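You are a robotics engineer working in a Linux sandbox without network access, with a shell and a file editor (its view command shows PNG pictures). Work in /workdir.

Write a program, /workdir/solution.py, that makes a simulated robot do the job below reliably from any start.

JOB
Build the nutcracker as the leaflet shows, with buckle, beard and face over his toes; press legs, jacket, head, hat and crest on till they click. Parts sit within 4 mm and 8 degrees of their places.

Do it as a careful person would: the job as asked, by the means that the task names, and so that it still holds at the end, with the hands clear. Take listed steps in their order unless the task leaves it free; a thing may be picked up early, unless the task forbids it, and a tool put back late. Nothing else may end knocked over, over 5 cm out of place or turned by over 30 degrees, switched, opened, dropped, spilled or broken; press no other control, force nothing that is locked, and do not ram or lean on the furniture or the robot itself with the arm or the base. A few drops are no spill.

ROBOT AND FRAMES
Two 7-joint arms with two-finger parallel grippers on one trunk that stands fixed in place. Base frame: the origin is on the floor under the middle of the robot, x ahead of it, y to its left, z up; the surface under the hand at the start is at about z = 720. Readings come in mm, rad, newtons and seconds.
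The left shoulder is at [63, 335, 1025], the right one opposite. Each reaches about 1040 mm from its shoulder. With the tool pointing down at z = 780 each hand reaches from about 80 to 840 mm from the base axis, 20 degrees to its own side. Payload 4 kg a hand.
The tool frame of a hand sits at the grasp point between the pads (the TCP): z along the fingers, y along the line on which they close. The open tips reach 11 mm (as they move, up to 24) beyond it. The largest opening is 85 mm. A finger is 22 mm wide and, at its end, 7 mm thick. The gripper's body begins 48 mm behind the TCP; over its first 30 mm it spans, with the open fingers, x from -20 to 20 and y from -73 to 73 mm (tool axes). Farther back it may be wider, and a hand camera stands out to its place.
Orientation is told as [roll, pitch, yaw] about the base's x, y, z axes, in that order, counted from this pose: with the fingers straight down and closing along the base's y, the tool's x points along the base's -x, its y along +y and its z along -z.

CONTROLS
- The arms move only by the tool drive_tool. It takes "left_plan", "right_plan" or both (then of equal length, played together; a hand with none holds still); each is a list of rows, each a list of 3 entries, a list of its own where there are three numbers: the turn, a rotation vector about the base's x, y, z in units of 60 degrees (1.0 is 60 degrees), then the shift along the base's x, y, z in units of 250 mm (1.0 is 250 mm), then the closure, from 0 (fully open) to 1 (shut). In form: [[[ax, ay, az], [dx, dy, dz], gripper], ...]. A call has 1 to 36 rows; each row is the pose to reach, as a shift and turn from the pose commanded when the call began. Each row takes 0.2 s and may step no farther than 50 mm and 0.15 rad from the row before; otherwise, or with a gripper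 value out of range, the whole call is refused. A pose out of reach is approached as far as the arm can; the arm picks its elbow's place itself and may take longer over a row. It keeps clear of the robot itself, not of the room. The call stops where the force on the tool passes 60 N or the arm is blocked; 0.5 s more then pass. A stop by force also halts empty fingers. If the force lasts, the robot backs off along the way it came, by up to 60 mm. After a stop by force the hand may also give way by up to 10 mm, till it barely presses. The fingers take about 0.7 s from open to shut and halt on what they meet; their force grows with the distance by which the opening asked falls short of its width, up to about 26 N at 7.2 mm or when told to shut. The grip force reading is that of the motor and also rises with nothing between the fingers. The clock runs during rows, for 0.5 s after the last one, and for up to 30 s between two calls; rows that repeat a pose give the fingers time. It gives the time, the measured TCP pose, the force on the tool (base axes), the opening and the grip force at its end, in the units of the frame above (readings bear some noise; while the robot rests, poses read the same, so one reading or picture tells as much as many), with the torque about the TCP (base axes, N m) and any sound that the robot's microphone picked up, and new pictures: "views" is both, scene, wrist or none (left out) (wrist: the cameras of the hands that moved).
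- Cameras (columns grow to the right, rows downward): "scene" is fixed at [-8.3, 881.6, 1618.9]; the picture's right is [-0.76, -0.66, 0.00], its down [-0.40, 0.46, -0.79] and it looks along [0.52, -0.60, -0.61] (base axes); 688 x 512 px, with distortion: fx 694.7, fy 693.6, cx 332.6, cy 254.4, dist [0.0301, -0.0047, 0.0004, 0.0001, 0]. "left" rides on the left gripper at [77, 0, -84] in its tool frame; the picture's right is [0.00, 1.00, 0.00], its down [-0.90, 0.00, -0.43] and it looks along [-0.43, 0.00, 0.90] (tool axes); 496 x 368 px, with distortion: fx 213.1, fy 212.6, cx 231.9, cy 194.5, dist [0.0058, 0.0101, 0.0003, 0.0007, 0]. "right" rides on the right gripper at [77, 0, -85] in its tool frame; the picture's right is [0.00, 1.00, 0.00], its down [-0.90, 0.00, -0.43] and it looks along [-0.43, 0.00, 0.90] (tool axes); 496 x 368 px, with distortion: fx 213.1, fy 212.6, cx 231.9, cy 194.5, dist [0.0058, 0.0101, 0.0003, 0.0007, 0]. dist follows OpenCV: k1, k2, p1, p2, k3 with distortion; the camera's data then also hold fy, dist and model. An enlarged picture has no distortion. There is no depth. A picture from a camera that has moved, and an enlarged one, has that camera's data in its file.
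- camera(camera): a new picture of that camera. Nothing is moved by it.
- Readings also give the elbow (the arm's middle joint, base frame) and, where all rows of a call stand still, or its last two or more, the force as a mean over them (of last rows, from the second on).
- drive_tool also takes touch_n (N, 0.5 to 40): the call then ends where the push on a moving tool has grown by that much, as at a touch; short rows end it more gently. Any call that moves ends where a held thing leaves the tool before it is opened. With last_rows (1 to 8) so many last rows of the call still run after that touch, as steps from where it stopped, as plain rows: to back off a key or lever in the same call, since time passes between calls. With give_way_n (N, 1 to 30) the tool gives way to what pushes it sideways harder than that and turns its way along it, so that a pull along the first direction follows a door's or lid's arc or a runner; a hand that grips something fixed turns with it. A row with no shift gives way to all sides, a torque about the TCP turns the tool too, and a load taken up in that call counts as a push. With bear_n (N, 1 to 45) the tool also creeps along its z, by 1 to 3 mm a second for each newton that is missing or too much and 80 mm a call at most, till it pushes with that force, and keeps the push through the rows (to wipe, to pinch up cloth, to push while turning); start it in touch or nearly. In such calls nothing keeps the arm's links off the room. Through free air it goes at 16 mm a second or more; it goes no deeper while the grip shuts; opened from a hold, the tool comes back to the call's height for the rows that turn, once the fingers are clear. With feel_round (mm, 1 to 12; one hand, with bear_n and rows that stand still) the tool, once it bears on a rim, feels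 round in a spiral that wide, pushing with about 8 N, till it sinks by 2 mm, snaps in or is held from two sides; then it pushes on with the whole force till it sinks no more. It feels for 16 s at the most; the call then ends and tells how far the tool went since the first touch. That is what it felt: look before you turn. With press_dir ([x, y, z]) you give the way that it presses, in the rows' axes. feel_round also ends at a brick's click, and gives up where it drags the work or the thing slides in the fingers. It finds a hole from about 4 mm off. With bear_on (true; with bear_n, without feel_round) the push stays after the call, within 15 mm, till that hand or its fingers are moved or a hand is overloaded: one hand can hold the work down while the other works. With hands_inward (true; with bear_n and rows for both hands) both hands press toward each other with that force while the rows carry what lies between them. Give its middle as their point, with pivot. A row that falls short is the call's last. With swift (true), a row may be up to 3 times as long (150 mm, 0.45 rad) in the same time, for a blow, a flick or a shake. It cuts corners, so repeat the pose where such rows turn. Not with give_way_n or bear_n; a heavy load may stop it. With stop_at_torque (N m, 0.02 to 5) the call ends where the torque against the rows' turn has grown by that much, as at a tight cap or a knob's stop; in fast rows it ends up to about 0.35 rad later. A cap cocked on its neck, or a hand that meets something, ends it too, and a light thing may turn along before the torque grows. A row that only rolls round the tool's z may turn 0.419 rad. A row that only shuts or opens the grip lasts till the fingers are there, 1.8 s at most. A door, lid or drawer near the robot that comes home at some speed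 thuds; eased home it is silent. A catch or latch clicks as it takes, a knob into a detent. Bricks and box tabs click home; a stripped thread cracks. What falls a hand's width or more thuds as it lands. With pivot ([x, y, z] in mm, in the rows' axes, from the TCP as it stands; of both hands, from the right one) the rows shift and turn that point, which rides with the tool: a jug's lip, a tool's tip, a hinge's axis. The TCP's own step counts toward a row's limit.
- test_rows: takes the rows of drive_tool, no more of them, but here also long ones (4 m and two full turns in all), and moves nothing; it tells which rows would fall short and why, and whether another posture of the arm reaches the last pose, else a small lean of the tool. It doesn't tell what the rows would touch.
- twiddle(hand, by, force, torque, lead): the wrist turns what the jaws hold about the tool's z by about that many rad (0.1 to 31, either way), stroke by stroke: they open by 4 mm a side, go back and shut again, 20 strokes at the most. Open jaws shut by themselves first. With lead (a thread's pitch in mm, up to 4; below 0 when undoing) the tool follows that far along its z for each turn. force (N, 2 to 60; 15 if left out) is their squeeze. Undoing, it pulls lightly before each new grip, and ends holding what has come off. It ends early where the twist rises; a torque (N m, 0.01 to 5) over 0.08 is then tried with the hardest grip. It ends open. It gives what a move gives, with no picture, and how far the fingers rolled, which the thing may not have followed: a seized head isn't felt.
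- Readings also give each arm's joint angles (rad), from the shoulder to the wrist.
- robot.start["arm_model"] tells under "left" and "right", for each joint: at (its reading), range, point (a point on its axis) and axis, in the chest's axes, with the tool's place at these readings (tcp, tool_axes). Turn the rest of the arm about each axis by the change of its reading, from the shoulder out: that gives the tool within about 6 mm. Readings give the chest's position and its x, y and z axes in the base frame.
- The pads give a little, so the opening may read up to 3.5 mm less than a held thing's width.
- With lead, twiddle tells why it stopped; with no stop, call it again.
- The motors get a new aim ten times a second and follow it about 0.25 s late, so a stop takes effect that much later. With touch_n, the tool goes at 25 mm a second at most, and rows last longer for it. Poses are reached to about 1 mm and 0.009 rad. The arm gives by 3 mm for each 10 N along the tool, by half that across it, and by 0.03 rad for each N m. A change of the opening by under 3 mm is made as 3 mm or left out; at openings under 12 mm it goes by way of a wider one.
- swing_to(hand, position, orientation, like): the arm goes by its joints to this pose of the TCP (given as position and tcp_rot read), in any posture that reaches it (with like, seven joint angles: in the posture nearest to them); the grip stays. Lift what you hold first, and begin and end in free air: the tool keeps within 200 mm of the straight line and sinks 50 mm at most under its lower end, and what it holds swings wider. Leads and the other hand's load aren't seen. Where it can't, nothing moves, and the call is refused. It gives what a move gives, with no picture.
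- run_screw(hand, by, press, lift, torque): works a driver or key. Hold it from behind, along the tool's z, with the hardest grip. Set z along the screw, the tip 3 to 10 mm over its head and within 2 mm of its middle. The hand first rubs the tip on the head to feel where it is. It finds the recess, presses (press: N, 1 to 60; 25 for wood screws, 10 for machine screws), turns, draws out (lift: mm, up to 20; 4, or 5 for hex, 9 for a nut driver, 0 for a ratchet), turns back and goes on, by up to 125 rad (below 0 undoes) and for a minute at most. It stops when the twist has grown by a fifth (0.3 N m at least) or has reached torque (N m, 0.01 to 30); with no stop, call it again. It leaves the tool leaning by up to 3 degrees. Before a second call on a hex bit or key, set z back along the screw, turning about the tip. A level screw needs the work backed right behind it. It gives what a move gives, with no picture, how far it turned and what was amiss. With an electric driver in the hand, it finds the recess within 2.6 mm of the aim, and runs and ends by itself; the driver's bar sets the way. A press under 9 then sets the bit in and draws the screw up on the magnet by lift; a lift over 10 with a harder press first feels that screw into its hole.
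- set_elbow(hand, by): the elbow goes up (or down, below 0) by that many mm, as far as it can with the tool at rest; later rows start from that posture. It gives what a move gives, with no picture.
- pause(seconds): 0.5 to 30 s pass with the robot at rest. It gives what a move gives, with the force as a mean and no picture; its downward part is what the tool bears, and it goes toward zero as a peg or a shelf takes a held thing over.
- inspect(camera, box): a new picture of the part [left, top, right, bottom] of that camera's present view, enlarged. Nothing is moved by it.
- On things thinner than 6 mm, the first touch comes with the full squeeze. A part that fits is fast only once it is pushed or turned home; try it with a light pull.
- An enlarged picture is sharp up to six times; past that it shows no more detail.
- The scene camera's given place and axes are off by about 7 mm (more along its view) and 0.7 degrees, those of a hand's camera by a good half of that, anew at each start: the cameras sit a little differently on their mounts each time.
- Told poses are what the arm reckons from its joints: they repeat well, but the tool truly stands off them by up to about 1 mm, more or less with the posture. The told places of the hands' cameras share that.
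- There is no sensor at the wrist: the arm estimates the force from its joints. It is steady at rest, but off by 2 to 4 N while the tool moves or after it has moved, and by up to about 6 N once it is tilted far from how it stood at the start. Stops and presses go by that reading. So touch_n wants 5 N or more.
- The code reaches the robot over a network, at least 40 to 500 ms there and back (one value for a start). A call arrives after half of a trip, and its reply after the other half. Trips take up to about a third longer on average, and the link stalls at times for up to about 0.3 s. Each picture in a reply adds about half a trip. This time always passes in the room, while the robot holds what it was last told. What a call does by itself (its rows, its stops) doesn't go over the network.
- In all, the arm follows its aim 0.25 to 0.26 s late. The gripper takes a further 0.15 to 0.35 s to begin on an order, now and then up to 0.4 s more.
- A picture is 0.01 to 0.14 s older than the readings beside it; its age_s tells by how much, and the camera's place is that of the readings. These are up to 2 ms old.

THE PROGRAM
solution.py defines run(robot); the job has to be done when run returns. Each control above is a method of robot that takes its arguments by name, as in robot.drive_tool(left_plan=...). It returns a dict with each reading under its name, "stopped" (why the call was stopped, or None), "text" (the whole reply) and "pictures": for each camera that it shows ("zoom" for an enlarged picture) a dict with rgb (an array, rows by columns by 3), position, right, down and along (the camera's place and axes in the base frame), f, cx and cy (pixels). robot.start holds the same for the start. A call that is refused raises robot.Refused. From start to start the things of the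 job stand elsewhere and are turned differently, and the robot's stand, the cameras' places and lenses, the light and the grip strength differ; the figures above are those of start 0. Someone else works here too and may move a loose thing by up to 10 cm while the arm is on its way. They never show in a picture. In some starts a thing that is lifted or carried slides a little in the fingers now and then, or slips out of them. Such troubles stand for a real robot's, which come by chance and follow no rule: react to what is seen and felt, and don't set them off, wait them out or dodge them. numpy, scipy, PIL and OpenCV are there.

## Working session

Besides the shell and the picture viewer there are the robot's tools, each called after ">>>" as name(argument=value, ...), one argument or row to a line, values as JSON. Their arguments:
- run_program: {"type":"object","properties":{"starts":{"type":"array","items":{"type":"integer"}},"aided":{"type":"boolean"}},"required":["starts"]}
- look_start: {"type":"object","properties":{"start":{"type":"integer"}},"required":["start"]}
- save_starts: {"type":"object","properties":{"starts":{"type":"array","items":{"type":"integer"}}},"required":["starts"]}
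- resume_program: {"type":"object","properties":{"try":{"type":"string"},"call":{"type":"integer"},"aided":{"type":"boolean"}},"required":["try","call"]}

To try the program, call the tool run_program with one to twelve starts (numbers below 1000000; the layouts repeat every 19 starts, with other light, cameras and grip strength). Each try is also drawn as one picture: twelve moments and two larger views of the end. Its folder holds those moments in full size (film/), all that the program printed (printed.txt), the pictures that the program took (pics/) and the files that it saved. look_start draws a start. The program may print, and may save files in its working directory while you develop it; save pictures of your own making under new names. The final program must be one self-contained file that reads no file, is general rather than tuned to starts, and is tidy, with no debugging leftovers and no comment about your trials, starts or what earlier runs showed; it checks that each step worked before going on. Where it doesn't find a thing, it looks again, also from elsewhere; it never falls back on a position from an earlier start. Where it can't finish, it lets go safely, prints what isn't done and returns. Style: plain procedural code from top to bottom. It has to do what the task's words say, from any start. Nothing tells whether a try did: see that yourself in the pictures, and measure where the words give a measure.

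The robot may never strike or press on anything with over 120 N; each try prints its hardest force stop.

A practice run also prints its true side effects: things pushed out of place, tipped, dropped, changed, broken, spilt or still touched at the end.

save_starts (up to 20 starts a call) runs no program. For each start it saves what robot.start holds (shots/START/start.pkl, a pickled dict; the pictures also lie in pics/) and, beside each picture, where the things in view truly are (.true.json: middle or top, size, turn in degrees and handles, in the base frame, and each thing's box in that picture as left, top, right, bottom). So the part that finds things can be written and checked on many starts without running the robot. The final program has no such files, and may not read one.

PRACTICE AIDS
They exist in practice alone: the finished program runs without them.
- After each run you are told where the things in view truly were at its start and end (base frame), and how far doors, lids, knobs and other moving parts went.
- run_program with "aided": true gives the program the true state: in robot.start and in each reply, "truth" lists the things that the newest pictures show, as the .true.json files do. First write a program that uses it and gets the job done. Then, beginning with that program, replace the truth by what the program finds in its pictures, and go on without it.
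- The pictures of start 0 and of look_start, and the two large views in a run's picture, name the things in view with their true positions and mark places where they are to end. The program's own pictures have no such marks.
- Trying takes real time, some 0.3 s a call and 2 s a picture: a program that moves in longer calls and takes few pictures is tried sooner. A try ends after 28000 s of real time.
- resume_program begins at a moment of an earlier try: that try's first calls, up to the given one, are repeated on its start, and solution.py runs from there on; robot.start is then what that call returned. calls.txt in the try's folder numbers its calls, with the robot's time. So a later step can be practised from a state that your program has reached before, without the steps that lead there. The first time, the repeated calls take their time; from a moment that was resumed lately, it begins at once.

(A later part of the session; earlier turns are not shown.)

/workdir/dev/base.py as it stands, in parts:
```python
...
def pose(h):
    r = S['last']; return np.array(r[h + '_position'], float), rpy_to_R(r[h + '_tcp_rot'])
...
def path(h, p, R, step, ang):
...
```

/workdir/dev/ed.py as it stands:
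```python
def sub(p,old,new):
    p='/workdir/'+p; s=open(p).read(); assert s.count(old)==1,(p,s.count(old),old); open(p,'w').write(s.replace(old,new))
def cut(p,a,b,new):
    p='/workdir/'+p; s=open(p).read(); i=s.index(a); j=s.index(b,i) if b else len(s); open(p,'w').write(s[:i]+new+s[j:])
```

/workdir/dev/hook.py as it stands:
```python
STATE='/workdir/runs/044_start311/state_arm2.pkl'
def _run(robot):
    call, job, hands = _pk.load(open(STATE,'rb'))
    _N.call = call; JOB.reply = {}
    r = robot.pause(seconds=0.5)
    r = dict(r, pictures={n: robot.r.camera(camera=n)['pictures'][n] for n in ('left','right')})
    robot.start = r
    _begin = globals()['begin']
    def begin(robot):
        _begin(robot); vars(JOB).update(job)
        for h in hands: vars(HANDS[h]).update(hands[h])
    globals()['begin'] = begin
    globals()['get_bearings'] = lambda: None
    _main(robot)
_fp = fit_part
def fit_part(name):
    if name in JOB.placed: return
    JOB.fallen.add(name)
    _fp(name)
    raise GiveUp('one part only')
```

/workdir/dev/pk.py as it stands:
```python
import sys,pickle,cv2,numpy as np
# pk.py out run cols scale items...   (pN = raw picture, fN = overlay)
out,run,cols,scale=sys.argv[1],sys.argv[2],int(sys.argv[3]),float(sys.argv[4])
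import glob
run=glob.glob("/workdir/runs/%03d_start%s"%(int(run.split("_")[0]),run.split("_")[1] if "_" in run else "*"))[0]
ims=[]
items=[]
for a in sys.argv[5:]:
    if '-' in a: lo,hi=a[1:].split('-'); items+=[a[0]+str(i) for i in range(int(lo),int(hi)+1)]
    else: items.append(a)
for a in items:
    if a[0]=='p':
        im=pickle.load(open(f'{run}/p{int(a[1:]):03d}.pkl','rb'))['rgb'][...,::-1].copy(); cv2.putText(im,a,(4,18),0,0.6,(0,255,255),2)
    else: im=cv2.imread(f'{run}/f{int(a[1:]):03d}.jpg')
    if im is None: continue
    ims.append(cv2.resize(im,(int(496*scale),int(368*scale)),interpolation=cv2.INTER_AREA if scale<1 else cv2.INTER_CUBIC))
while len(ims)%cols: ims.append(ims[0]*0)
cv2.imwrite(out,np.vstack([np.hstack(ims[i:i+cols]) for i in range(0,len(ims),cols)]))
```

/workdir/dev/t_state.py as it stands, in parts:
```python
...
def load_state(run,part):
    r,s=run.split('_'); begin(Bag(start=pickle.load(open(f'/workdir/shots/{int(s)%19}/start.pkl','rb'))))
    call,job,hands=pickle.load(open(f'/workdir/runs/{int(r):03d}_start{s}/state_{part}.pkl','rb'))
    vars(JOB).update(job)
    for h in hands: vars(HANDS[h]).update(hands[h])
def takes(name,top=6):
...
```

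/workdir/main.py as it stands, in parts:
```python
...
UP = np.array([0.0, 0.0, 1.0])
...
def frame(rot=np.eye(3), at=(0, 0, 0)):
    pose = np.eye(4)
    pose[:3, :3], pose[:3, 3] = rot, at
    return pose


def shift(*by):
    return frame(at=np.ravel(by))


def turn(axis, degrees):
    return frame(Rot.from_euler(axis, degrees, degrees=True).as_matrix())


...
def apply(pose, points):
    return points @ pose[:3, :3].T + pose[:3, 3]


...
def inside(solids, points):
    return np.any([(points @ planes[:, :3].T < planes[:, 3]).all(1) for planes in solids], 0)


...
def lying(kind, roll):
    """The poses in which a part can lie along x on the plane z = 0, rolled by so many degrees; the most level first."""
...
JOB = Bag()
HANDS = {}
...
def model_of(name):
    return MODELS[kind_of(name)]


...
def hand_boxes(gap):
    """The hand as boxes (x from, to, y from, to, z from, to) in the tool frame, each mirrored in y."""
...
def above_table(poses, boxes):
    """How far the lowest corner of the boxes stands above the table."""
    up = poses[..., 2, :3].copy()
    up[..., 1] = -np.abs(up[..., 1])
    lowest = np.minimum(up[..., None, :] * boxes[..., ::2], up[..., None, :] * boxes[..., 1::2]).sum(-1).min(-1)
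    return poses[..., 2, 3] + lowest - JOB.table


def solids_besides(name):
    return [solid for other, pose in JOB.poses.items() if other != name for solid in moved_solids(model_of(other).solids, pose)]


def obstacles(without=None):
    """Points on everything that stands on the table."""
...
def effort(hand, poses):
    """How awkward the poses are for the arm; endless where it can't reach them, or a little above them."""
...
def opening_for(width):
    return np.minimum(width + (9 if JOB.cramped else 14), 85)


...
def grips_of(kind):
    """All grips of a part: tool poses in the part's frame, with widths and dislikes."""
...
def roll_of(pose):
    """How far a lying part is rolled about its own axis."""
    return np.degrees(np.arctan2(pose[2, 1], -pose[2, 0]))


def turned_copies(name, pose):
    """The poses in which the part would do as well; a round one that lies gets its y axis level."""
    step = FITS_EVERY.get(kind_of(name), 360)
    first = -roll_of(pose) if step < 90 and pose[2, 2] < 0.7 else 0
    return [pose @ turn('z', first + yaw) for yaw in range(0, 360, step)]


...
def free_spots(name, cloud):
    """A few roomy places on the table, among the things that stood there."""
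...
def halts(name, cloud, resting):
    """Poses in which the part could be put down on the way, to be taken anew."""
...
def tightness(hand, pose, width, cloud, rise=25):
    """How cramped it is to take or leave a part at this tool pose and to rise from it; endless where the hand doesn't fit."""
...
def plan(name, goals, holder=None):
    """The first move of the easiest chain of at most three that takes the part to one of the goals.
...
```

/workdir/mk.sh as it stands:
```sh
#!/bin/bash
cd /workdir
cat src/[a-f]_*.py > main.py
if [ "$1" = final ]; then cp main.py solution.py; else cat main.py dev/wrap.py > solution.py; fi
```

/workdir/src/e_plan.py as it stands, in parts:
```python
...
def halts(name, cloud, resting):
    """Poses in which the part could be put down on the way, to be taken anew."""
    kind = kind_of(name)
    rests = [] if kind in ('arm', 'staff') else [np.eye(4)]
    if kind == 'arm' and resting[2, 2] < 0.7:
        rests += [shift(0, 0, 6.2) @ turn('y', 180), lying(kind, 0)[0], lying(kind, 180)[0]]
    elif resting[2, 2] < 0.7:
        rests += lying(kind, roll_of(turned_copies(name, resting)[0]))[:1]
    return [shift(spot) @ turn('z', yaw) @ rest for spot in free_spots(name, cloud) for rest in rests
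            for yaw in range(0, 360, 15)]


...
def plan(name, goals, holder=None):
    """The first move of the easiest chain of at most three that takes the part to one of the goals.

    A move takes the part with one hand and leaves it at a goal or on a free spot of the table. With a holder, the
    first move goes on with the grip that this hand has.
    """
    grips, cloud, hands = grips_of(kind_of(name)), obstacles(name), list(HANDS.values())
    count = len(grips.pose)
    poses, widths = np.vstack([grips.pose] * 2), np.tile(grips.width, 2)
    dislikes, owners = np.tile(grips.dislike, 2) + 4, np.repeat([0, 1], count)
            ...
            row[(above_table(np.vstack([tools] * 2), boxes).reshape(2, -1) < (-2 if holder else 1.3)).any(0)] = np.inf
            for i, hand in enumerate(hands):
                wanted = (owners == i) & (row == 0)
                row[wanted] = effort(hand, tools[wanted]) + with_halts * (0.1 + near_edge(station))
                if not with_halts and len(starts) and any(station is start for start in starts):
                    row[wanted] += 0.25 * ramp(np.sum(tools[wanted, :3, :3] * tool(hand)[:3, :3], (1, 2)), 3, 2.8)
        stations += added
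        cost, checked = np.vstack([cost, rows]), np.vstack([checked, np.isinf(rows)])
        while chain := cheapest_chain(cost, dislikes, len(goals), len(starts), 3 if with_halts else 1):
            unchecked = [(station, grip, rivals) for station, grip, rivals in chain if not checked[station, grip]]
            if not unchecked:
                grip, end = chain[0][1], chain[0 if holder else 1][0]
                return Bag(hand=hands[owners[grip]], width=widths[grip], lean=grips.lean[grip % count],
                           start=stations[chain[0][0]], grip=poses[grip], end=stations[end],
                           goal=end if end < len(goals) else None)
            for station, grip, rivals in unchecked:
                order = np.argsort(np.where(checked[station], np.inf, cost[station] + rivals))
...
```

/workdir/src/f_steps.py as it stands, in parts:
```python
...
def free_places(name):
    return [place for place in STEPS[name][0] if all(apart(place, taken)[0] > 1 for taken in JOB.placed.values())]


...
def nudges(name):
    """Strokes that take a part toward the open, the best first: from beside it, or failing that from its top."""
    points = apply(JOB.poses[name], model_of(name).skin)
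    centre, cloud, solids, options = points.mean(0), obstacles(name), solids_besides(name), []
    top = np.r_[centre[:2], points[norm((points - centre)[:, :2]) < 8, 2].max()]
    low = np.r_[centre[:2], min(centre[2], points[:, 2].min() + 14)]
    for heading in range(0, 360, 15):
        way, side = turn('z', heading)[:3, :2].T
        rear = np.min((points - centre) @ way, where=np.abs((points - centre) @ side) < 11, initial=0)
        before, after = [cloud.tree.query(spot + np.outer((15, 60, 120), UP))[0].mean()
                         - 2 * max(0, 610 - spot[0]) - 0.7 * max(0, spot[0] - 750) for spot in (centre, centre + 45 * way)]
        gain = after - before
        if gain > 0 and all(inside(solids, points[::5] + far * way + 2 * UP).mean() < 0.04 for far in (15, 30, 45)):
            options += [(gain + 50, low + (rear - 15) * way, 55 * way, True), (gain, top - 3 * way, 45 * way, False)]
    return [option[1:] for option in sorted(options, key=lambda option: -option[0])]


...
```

```bash
cd /workdir; cut -c1-170 runs/046_start311/log.txt | tail -n +9 | grep -v -E 'locate.* q0\.[0-5]'| head -70; python3 dev/pk.py /tmp/a.png 46_311 3 0.8 p4 p5 p6
```

```text
[294 t470 c10]   < look_at_part False
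[294 t470 c10]   > search_for arm 2
[296 t470 c10]     . drive l 9  [ 575.1  300.3 1024.4] F [-1.1 -1.2  0.8] gap 85.2 j [ 0.9  0.3  1.1  1.8 -0.5  0.7  0.4] 
[296 t477 c10]    = travel True left
[297 t477 c10]    > find board
[301 t477 c13]    < find False
[301 t477 c13]    > find arm 2
[303 t477 c15]     = locate f9 p8 arm 2+ q0.91 e0.88 c0.95 n193 [744.5 164.2 732.2]zyz[104.5  90.7  92.2] 
[303 t477 c15]    < find True
[303 t477 c17]  = plan None
[303 t477 c17]  > nudge_clear arm 2
[304 t477 c21]   . drive l 1  [ 574.8  300.7 1024.4] F [-0.3 -0.9  1.3] gap 0.0 j [ 0.9  0.3  1.1  1.8 -0.5  0.7  0.4] 
[306 t490 c21]    . drive l 9  [594.  244.2 900.2] F [ 1.8 -1.1  2.3] gap 0.0 j [ 0.4  0.8  1.   1.6 -1.2  1.4 -1.4] 
[307 t493 c21]    . drive l 12  [735.3 199.2 767.1] F [ 1.  -2.3  1.9] gap 0.0 j [ 0.2  1.4  0.9  0.8 -1.5  1.6 -2.6] 
[307 t496 c21]   = travel True left
[308 t496 c21]   . drive l 8 {'touch_n': 7.5} [734.3 200.4 751.8] F [ 0.1 -1.6  4. ] gap 0.0 j [ 0.2  1.4  0.9  0.8 -1.5  1.6 -2.6] 
[309 t499 c21]   . drive l 2  [734.6 200.5 753.2] F [ 0.8 -0.3  3.9] gap 0.0 j [ 0.2  1.4  0.9  0.8 -1.5  1.6 -2.6] 
[310 t500 c21]   . drive l 14 {'touch_n': 10} [748.7 147.  753.1] F [1.  1.4 2. ] gap 0.0 j [ 0.2  1.4  0.8  0.7 -1.5  1.5 -2.7] 
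[311 t503 c21]   . drive l 5  [749.3 147.3 787.7] F [ 0.5 -1.9  3. ] gap 0.0 j [ 0.2  1.3  0.8  0.7 -1.5  1.6 -2.7] 
[312 t504 c21]   . drive l 8  [748.8 189.  838.1] F [ 1.  -2.4  3.5] gap 0.0 j [ 0.2  1.3  0.9  0.7 -1.5  1.7 -2.7] 
[313 t507 c21]   . pause l 0 {'seconds': 2} [748.8 188.7 837.9] F [ 0.8 -2.5  3.6] gap 0.0 j [ 0.2  1.3  0.9  0.7 -1.5  1.7 -2.7] 
[313 t509 c21]   > look_at_part left arm 2 True
[314 t509 c22]    = locate f10 p9 arm q0.96 e0.97 c0.95 n3 [749.8 120.9 734.2]zyz[106.5  88.8  86.1] ERR [-1.2  2.2  2.5] yaw 0 tilt 89/88
[314 t509 c23]    = locate f11 p9 arm q0.96 e0.96 c0.96 n195 [750.3 120.1 733.3]zyz[106.4  89.   86.4] ERR [-0.8  1.5  1.7] yaw 0 tilt 89/88
[314 t509 c23]   < look_at_part True
[314 t509 c23]  < nudge_clear True
[314 t509 c24]  = plan None
[314 t509 c24]  > nudge_clear arm 2
[314 t509 c24]  < nudge_clear False
[314 t509 c26]  = plan None
[314 t509 c26]  > nudge_clear arm 2
[314 t509 c26]  < nudge_clear False
[314 t509 c26]  > search_for arm 2
[316 t509 c26]    . drive l 15  [ 587.9  109.  1013.6] F [-0.7 -0.7  1.6] gap 85.2 j [ 0.4  0.4  0.1  1.6 -0.1  0.7 -1.1] 
[317 t518 c26]    . drive l 7  [ 540.3   79.9 1024.9] F [ 0.2 -1.5  0. ] gap 85.2 j [ 0.7  0.3  0.   1.7  0.4  0.8 -0.9] 
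[317 t520 c26]   = travel True left
[318 t520 c26]   > find arm 2
[319 t520 c28]    = locate f12 p11 arm 2+ q0.88 e0.88 c0.88 n193 [751.1 117.  731. ]zyz[104.7  91.2  86.6] 
[319 t520 c28]   < find True
[319 t520 c29]  = plan None
[319 t520 c29]  > nudge_clear arm 2
[319 t520 c29]  < nudge_clear False
[319 t520 c29]  > search_for arm 2
[321 t520 c29]    . drive l 3  [ 540.1   80.  1025.1] F [-0.8 -1.6 -0.3] gap 85.2 j [ 0.7  0.3  0.   1.7  0.4  0.7 -0.9] 
[321 t525 c29]   = travel True left
[322 t525 c29]   > find arm 2
[323 t525 c31]    = locate f13 p13 arm 2+ q0.88 e0.88 c0.88 n193 [751.  117.1 730.8]zyz[104.5  91.4  86.6] 
[323 t525 c31]   < find True
[323 t525 c32]  = plan None
[323 t525 c32]  > nudge_clear arm 2
[323 t525 c32]  < nudge_clear False
Stopped: no grip takes the arm 2 to its place. Not done: arm 2, head, hat, crest, staff.
[323 t525 c32] > park left
[325 t525 c32]   . drive l 10  [429.1 600.3 999.9] F [0.6 0.4 1.2] gap 85.2 j [-0.4  0.3  0.3  1.6 -0.2  1.2  0.8] 
[325 t531 c32]  = travel True left
[325 t531 c32] > park right
[327 t531 c33]   . drive r 3  [ 429.7 -600.4 1000. ] F [-0.1  2.2 -0.9] gap 81.2 j [-0.6  0.3  0.1  1.6 -0.1  1.1  0.7] 
[327 t532 c33]  = travel True right
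```

View /tmp/a.png

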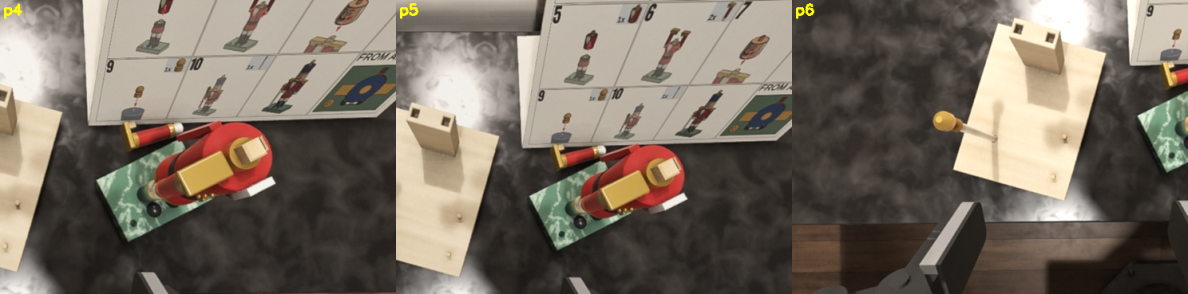

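```bash
cd /workdir && cat > /tmp/n.py <<'E'
import sys; sys.path.insert(0,'/workdir/dev')
from t_state import *
load_state('44_311','arm2')
name='arm 2'
JOB.poses['arm 2']=frame(Rot.from_euler('ZYZ',[106.4,89,86.4],degrees=True).as_matrix(),np.array([750.3,120.1,733.3]))
takes('arm 2',3)
points = apply(JOB.poses[name], model_of(name).skin)
centre, cloud, solids, options = points.mean(0), obstacles(name), solids_besides(name), []
print(centre, inside(solids,points[::5]+2*UP).mean())
for heading in range(0, 360, 15):
    way, side = turn('z', heading)[:3, :2].T
    before, after = [cloud.tree.query(spot + np.outer((15, 60, 120), UP))[0].mean() - 2 * max(0, 610 - spot[0]) - 0.7 * max(0, spot[0] - 750) for spot in (centre, centre + 45 * way)]
    print(heading, round(after-before,1), [round(inside(solids, points[::5] + far * way + 2 * UP).mean(),2) for far in (15,30,45)])
for dy in (-20,-45,-70,-100):
    JOB.poses['arm 2']=frame(Rot.from_euler('ZYZ',[106.4,89,86.4],degrees=True).as_matrix(),np.array([745.3,120.1+dy,733.3])); takes('arm 2',2)
E
python3 /tmp/n.py
```

```text
arm 2 2652 grips 58 reachable 0 free
  box 0.6 room 0.2 left w20 dis3.8 lean0 eff0.7 str708 [ 24.  30. -92.] [-91. -26. -32.]
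  box 0.6 room 0.2 right w20 dis3.8 lean0 eff0.3 str690 [ 24.  30. -92.] [-91. -26. -32.]
  box 0.2 room 0.2 left w19 dis3.1 lean0 eff0.0 str663 [ 30.  11. -95.] [-91. -26. -32.]
[753.4  95.7 732.6] 0.0
0 -55.4 [np.float64(0.08), np.float64(0.07), np.float64(0.02)]
15 -54.1 [np.float64(0.07), np.float64(0.09), np.float64(0.03)]
30 -49.2 [np.float64(0.06), np.float64(0.08), np.float64(0.05)]
45 -40.7 [np.float64(0.07), np.float64(0.12), np.float64(0.07)]
60 -27.6 [np.float64(0.03), np.float64(0.09), np.float64(0.09)]
75 -15.2 [np.float64(0.01), np.float64(0.03), np.float64(0.08)]
90 -3.9 [np.float64(0.0), np.float64(0.0), np.float64(0.0)]
105 -6.6 [np.float64(0.0), np.float64(0.0), np.float64(0.0)]
120 -16.3 [np.float64(0.01), np.float64(0.08), np.float64(0.18)]
135 -22.1 [np.float64(0.1), np.float64(0.24), np.float64(0.44)]
150 -23.6 [np.float64(0.15), np.float64(0.32), np.float64(0.55)]
165 -23.8 [np.float64(0.17), np.float64(0.39), np.float64(0.57)]
180 -20.2 [np.float64(0.18), np.float64(0.34), np.float64(0.55)]
195 -14.3 [np.float64(0.16), np.float64(0.32), np.float64(0.47)]
210 -4.7 [np.float64(0.15), np.float64(0.26), np.float64(0.36)]
225 4.2 [np.float64(0.13), np.float64(0.2), np.float64(0.2)]
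240 13.1 [np.float64(0.1), np.float64(0.12), np.float64(0.0)]
255 18.5 [np.float64(0.07), np.float64(0.06), np.float64(0.0)]
270 8.0 [np.float64(0.05), np.float64(0.0), np.float64(0.0)]
285 -10.0 [np.float64(0.01), np.float64(0.02), np.float64(0.08)]
300 -26.7 [np.float64(0.02), np.float64(0.07), np.float64(0.13)]
315 -40.2 [np.float64(0.07), np.float64(0.14), np.float64(0.07)]
330 -49.5 [np.float64(0.06), np.float64(0.08), np.float64(0.06)]
345 -53.6 [np.float64(0.07), np.float64(0.09), np.float64(0.03)]
arm 2 2652 grips 58 reachable 3 free
  box 4.4 room 0.5 left w20 dis3.1 lean0 eff0.0 str660 [ 30.  11. -95.] [-91. -26. -32.]
  box 4.4 room 0.5 right w20 dis3.1 lean0 eff0.3 str691 [ 30.  11. -95.] [-91. -26. -32.]
arm 2 2652 grips 50 reachable 4 free
  box 6.0 room 0.5 left w20 dis3.1 lean0 eff0.1 str671 [ 30.  11. -95.] [-91. -26. -32.]
  box 6.0 room 0.5 right w20 dis3.1 lean0 eff0.1 str679 [ 30.  11. -95.] [-91. -26. -32.]
arm 2 2652 grips 48 reachable 8 free
  box 7.6 room 0.2 left w20 dis3.8 lean0 eff0.1 str633 [ 36. -13. -92.] [-91. -26. -32.]
  box 7.6 room 0.2 right w20 dis3.8 lean0 eff0.3 str688 [ 36. -13. -92.] [-91. -26. -32.]
arm 2 2652 grips 62 reachable 18 free
  box 7.5 room 0.2 left w20 dis3.8 lean0 eff0.1 str647 [ 36. -13. -92.] [-91. -26. -32.]
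  box 7.5 room 0.2 right w20 dis3.8 lean0 eff0.1 str671 [ 36. -13. -92.] [-91. -26. -32.]
```

```bash
cd /workdir && cat > /tmp/n.py <<'E'
import sys; sys.path.insert(0,'/workdir/dev')
from t_state import *
load_state('44_311','arm2')
name='arm 2'
options = [(place, copy) for place in free_places(name) for copy in turned_copies(name, place)]
goals=[JOB.poses['plinth'] @ copy for _, copy in options]
for dy in (0,-20,-45,-100):
  JOB.poses['arm 2']=frame(Rot.from_euler('ZYZ',[106.4,89,86.4],degrees=True).as_matrix(),np.array([750.3-5*(dy<0),120.1+dy,733.3]))
  for JOB.cramped in (False,True):
    t=time.time(); m=plan(name,goals); print(dy,JOB.cramped,m and (m.hand.name,m.width,m.goal,m.end[:3,3]),round(time.time()-t,1))
JOB.poses['arm 2']=frame(Rot.from_euler('ZYZ',[106.4,89,86.4],degrees=True).as_matrix(),np.array([750.3,120.1,733.3]))
g=grips_of('arm'); cloud=obstacles(name); P=JOB.poses[name]@g.pose
for h in HANDS.values():
    ok=np.flatnonzero(np.isfinite(effort(h,P)))
    rows=[(tightness(h,P[i],g.width[i],cloud),above_table(P[i],hand_boxes(g.width[i])),above_table(P[i],hand_boxes(opening_for(g.width[i]))),g.width[i]) for i in ok]
    print(h.name,np.array(sorted(rows)[:5]))
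E
python3 /tmp/n.py
```

```text
0 False None 6.7
0 True None 1.5
-20 False None 1.6
-20 True None 1.5
-45 False None 1.5
-45 True None 1.6
-100 False ('right', np.float64(19.897305727005005), None, array([695. ,   0. , 726.3])) 5.0
-100 True ('right', np.float64(19.633735179901123), None, array([695. ,   0. , 726.3])) 4.6
left [[ 1.9  1.6  0.7 19.3]
 [ 2.1  1.4  0.5 19.7]
 [ 2.9  0.8 -0.1 19.9]
 [ 4.   5.9  6.2 19.9]
 [ 4.5 -0.4 -1.3 19.7]]
right [[ 1.9  1.6  0.7 19.3]
 [ 2.1  1.4  0.5 19.7]
 [ 2.9  0.8 -0.1 19.9]
 [ 3.7  0.2 -0.7 19.7]
 [ 3.7  0.2 -0.7 19.7]]
```

```bash
cd /workdir && cat > /tmp/e.py <<'E'
import sys; sys.path.insert(0,'/workdir/dev')
from ed import *
sub('src/e_plan.py',"""    elif resting[2, 2] < 0.7:
        rests += lying(""","""    if resting[2, 2] < 0.7:
        rests += lying(""")
sub('src/f_steps.py',"""        gain = after - before
        if gain > 0 and all(inside(solids, points[::5] + far * way + 2 * UP).mean() < 0.04 for far in (15, 30, 45)):
""","""        rubbing = max(inside(solids, points[::5] + far * way + 2 * UP).mean() for far in (15, 30, 45))
        gain = after - before - 100 * rubbing
        if gain > 0 and rubbing < 0.1:
""")
E
python3 /tmp/e.py; ./mk.sh; python3 /tmp/n.py | head -8; sed -n '/^def lying/,/^def [a-k]/p' src/*.py | head -30
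```

```text
0 False None 7.0
0 True None 2.1
-20 False None 2.2
-20 True None 2.1
-45 False None 1.8
-45 True None 1.9
-100 False ('right', np.float64(19.897305727005005), None, array([695. ,   0. , 726.3])) 5.7
-100 True ('right', np.float64(19.633735179901123), None, array([695. ,   0. , 726.3])) 5.6
def lying(kind, roll):
    """The poses in which a part can lie along x on the plane z = 0, rolled by so many degrees; the most level first."""
    model, corners = MODELS[kind], np.vstack([rings.reshape(-1, 3) for _, rings in firm_pieces(kind)])
    pitches = np.arange(-20, 80, 0.5)
    poses = [turn('y', 90 + pitch) @ turn('z', roll) for pitch in pitches]
    heights = np.array([-apply(pose, corners - model.skin.mean(0))[:, 2].min() for pose in poses])
    steady = [i for i in np.flatnonzero(heights == minimum_filter(heights, 25)) if 0 < i < len(poses) - 1]
    return [shift(*-apply(poses[i], model.middle * UP)[:2], -apply(poses[i], corners)[:, 2].min()) @ poses[i]
            for i in sorted(steady, key=lambda i: abs(pitches[i]))]


# ---------------------------------------------------------------- fitting shapes to pictures

def likeness(rgb):
    """How well each pixel agrees with each of the COLOURS, from 0 to 1."""
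    hue, sat, val = cv2.split(cv2.cvtColor(np.float32(rgb / 255), cv2.COLOR_RGB2HSV))
    hue = (hue + 60) % 360 - 60

    def band(a, b, c, d):
        return ramp(hue, a, b) * ramp(hue, d, c)

    return np.float32(np.dstack([
        band(-35, -15, 10, 20) * ramp(sat, 0.15, 0.35),
        band(22, 32, 56, 72) * ramp(sat, 0.15, 0.42) * ramp(val, 0.08, 0.2),
        band(12, 25, 55, 80) * ramp(sat, 0.06, 0.16) * ramp(val, 0.15, 0.35),
        band(2, 12, 40, 60) * ramp(sat + 0.1 * ramp(val, 0.7, 0.95), 0.12, 0.22) * ramp(sat, 0.72, 0.55) * ramp(val, 0.1, 0.35),
        band(190, 210, 240, 265) * ramp(sat, 0.13, 0.3),
        band(75, 115, 175, 200) * ramp(sat, 0.04, 0.12),
        ramp(sat, 0.4, 0.2) * ramp(val, 0.1, 0.42),
        ramp(sat * val, 0.17, 0.07) * (1 - 0.5 * ramp(val, 0.35, 0.7))]))
```

```bash
cd /workdir && cat > /tmp/n2.py <<'E'
import sys; sys.path.insert(0,'/workdir/dev')
from t_state import *
load_state('44_311','arm2')
name='arm 2'
options = [(place, copy) for place in free_places(name) for copy in turned_copies(name, place)]
goals=[JOB.poses['plinth'] @ copy for _, copy in options]
JOB.cramped=True
JOB.poses['arm 2']=frame(Rot.from_euler('ZYZ',[106.4,89,86.4],degrees=True).as_matrix(),np.array([750.3,120.1,733.3]))
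g=grips_of('arm'); cloud=obstacles(name); P=JOB.poses[name]@g.pose
print(free_spots(name,cloud), len(halts(name,cloud,JOB.poses[name])), roll_of(JOB.poses[name]))
L=lying('arm',roll_of(JOB.poses[name])); print([ (l[:3,2],l[:3,3]) for l in L])
for h in HANDS.values():
    ok=np.flatnonzero(np.isfinite(effort(h,P)))
    rows=[(tightness(h,P[i],g.width[i],cloud),above_table(P[i],hand_boxes(g.width[i])),above_table(P[i],hand_boxes(opening_for(g.width[i]))),g.width[i], above_table(shift(0,0,JOB.table)@L[0]@g.pose[i],hand_boxes(opening_for(g.width[i]))),*g.pose[i][:3,3]) for i in ok]
    print(h.name);print(np.array([r for r in sorted(rows) if r[2]>1.3][:6]))
E
python3 /tmp/n2.py
```

```text
[array([645. , -75. , 720.1]), array([ 670. , -175. ,  720.1]), array([695. ,   0. , 720.1]), array([ 670. , -275. ,  720.1])] 384 86.4
[(array([1., 0., 0.]), array([35.,  0., 12.]))]
left
[[  4.    5.9   6.2  19.9   4.2   7.7  19.8 -32. ]
 [  inf   1.7   1.9  19.7   0.2   7.7  17.7 -29. ]
 [  inf   1.7   1.9  19.7   0.2   7.7  17.7 -29. ]
 [  inf   1.7   2.   19.6   0.3   7.7  17.3 -33.7]
 [  inf   1.7   2.   19.6   0.3   7.7  17.3 -33.7]
 [  inf   1.8   1.9  19.8   0.2   7.7  16.7 -24. ]]
right
[[  inf   3.5   2.6  19.7   0.6  13.3  21.1 -38. ]
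 [  inf   3.5   2.6  19.7   0.6  13.3  21.1 -38. ]]
```

```bash
cd /workdir && cat > /tmp/e.py <<'E'
import sys; sys.path.insert(0,'/workdir/dev')
from ed import *
sub('src/e_plan.py',"3 if with_halts else 1)","4 if with_halts else 1)")
sub('src/e_plan.py',"chain of at most three","chain of at most four")
E
python3 /tmp/e.py; ./mk.sh; python3 /tmp/n.py | head -8
```

```text
0 False None 9.2
0 True ('left', np.float64(19.897305727005005), None, array([675.3, -57.5, 732.1])) 8.5
-20 False ('left', np.float64(19.897305727005005), None, array([675.3, -57.5, 732.1])) 8.1
-20 True ('left', np.float64(19.897305727005005), None, array([675.3, -57.5, 732.1])) 8.7
-45 False ('left', np.float64(19.633735179901123), None, array([695. ,  35. , 732.1])) 7.0
-45 True ('left', np.float64(19.243757605552673), None, array([695. ,  35. , 732.1])) 7.1
-100 False ('right', np.float64(19.897305727005005), None, array([695. ,   0. , 726.3])) 6.7
-100 True ('right', np.float64(19.633735179901123), None, array([695. ,   0. , 726.3])) 6.4
```

>>> resume_program(
  try="044_start311",
  call=315,
  aided=true,
)

```text
start 311: the program ran to its end; ended at 686 s after 112 calls; force stops 0; side effects: none; picture: runs/047_start311/film.png
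truly, at the start (base frame, mm): nutcracker plinth middle [667.0, 135.0, 738.0], turned -64.0 degrees; coat skirt middle [666.0, -279.0, 746.0], turned -128.0 degrees; buckled belt middle [706.0, 415.0, 746.0], turned -106.0 degrees; sleeved arm middle [754.0, 322.0, 795.0], turned -106.0 degrees; sleeved arm middle [771.0, 383.0, 795.0], turned 74.0 degrees; parade staff middle [649.0, 427.0, 810.0], turned -106.0 degrees; booted leg middle [592.0, 339.0, 780.0], turned -106.0 degrees; booted leg middle [650.0, 322.0, 780.0], turned -106.0 degrees; braided jacket middle [662.0, -110.0, 747.0], turned 118.0 degrees; painted head middle [703.0, -470.0, 746.0], turned 43.0 degrees; tall hat middle [778.0, -299.0, 744.0], turned -56.0 degrees; hat crest middle [751.0, -387.0, 729.0], turned 22.0 degrees; nutcracker parts board middle [690.0, 373.0, 775.0], turned -106.0 degrees; nutcracker leaflet middle [866.0, 13.0, 853.0], turned -88.0 degrees
truly, at the end (base frame, mm): nutcracker plinth middle [667.0, 135.0, 738.0], turned -64.0 degrees; coat skirt middle [667.0, 135.0, 838.0], turned -64.0 degrees; buckled belt middle [666.0, 135.0, 846.0], turned -64.0 degrees; sleeved arm middle [653.0, 164.0, 875.0], turned 116.0 degrees; sleeved arm middle [680.0, 107.0, 874.0], turned -64.0 degrees; parade staff middle [649.0, 427.0, 810.0], turned -106.0 degrees; booted leg middle [674.0, 122.0, 784.0], turned -139.0 degrees; booted leg middle [661.0, 148.0, 784.0], turned -10.0 degrees; braided jacket middle [671.0, 138.0, 890.0], turned -64.0 degrees; painted head middle [703.0, -470.0, 746.0], turned 43.0 degrees; tall hat middle [778.0, -299.0, 744.0], turned -56.0 degrees; hat crest middle [751.0, -387.0, 729.0], turned 22.0 degrees; nutcracker parts board middle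 [690.0, 373.0, 775.0], turned -106.0 degrees
solution.py:2002: UserWarning: Gimbal lock detected. Setting third angle to zero since it is not possible to uniquely determine all angles.
  if show is not None: _log('=', name, show(r, *a, **k))
Stopped: one part only. Not done: head, hat, crest, staff.
```

```bash
cd /workdir && rm -f dev/hook.py && ./mk.sh && cat dev/an.py | head -40
```

```text
"""Anomalies of runs."""
import sys,glob,re
for f in sorted(sum((glob.glob(f'/workdir/runs/{int(a):03d}_*/log.txt') for a in sys.argv[1:]),[])):
    out=[]; part='init'
    for l in open(f):
        m=re.search(r'> fit_part (.*)',l)
        if m: part=m.group(1).strip().replace(' ','')
        e=None
        for k,tag in (('put_on blocked','blocked'),('travel False','noroute'),('plan None','noplan'),('> push_down','push'),('holds_steady False','unsteady'),('> search_for','search'),('> start_over','over'),('slipped','slip'),('look_at_load False','noload'),('measure_figure None','nofig'),('look_at_place None','noplace'),('right False','amiss'),('REFUSED','refused'),('test:','test'),('thud','thud'),('. swing','swing'),('as far as','short'),('feel_round','feel')):
            if k in l: e=tag
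        if 'stopped' in l and 'as much as was asked' not in l: e='STOP'
        if "'touch_n': 10" in l and 'stopped' in l: e='bump'
        if e and not (part=='init' and e in('swing','test')):
            e=f'{part}:{e}' if not out or not out[-1][1]==part else e
            out.append((e,part))
    s=[]
    for e,_ in out:
        if s and s[-1].rstrip('+').split(':')[-1]==e: s[-1]+='+'
        else: s.append(e)
    print(f.split('/')[-2],' '.join(s)[:400])
```

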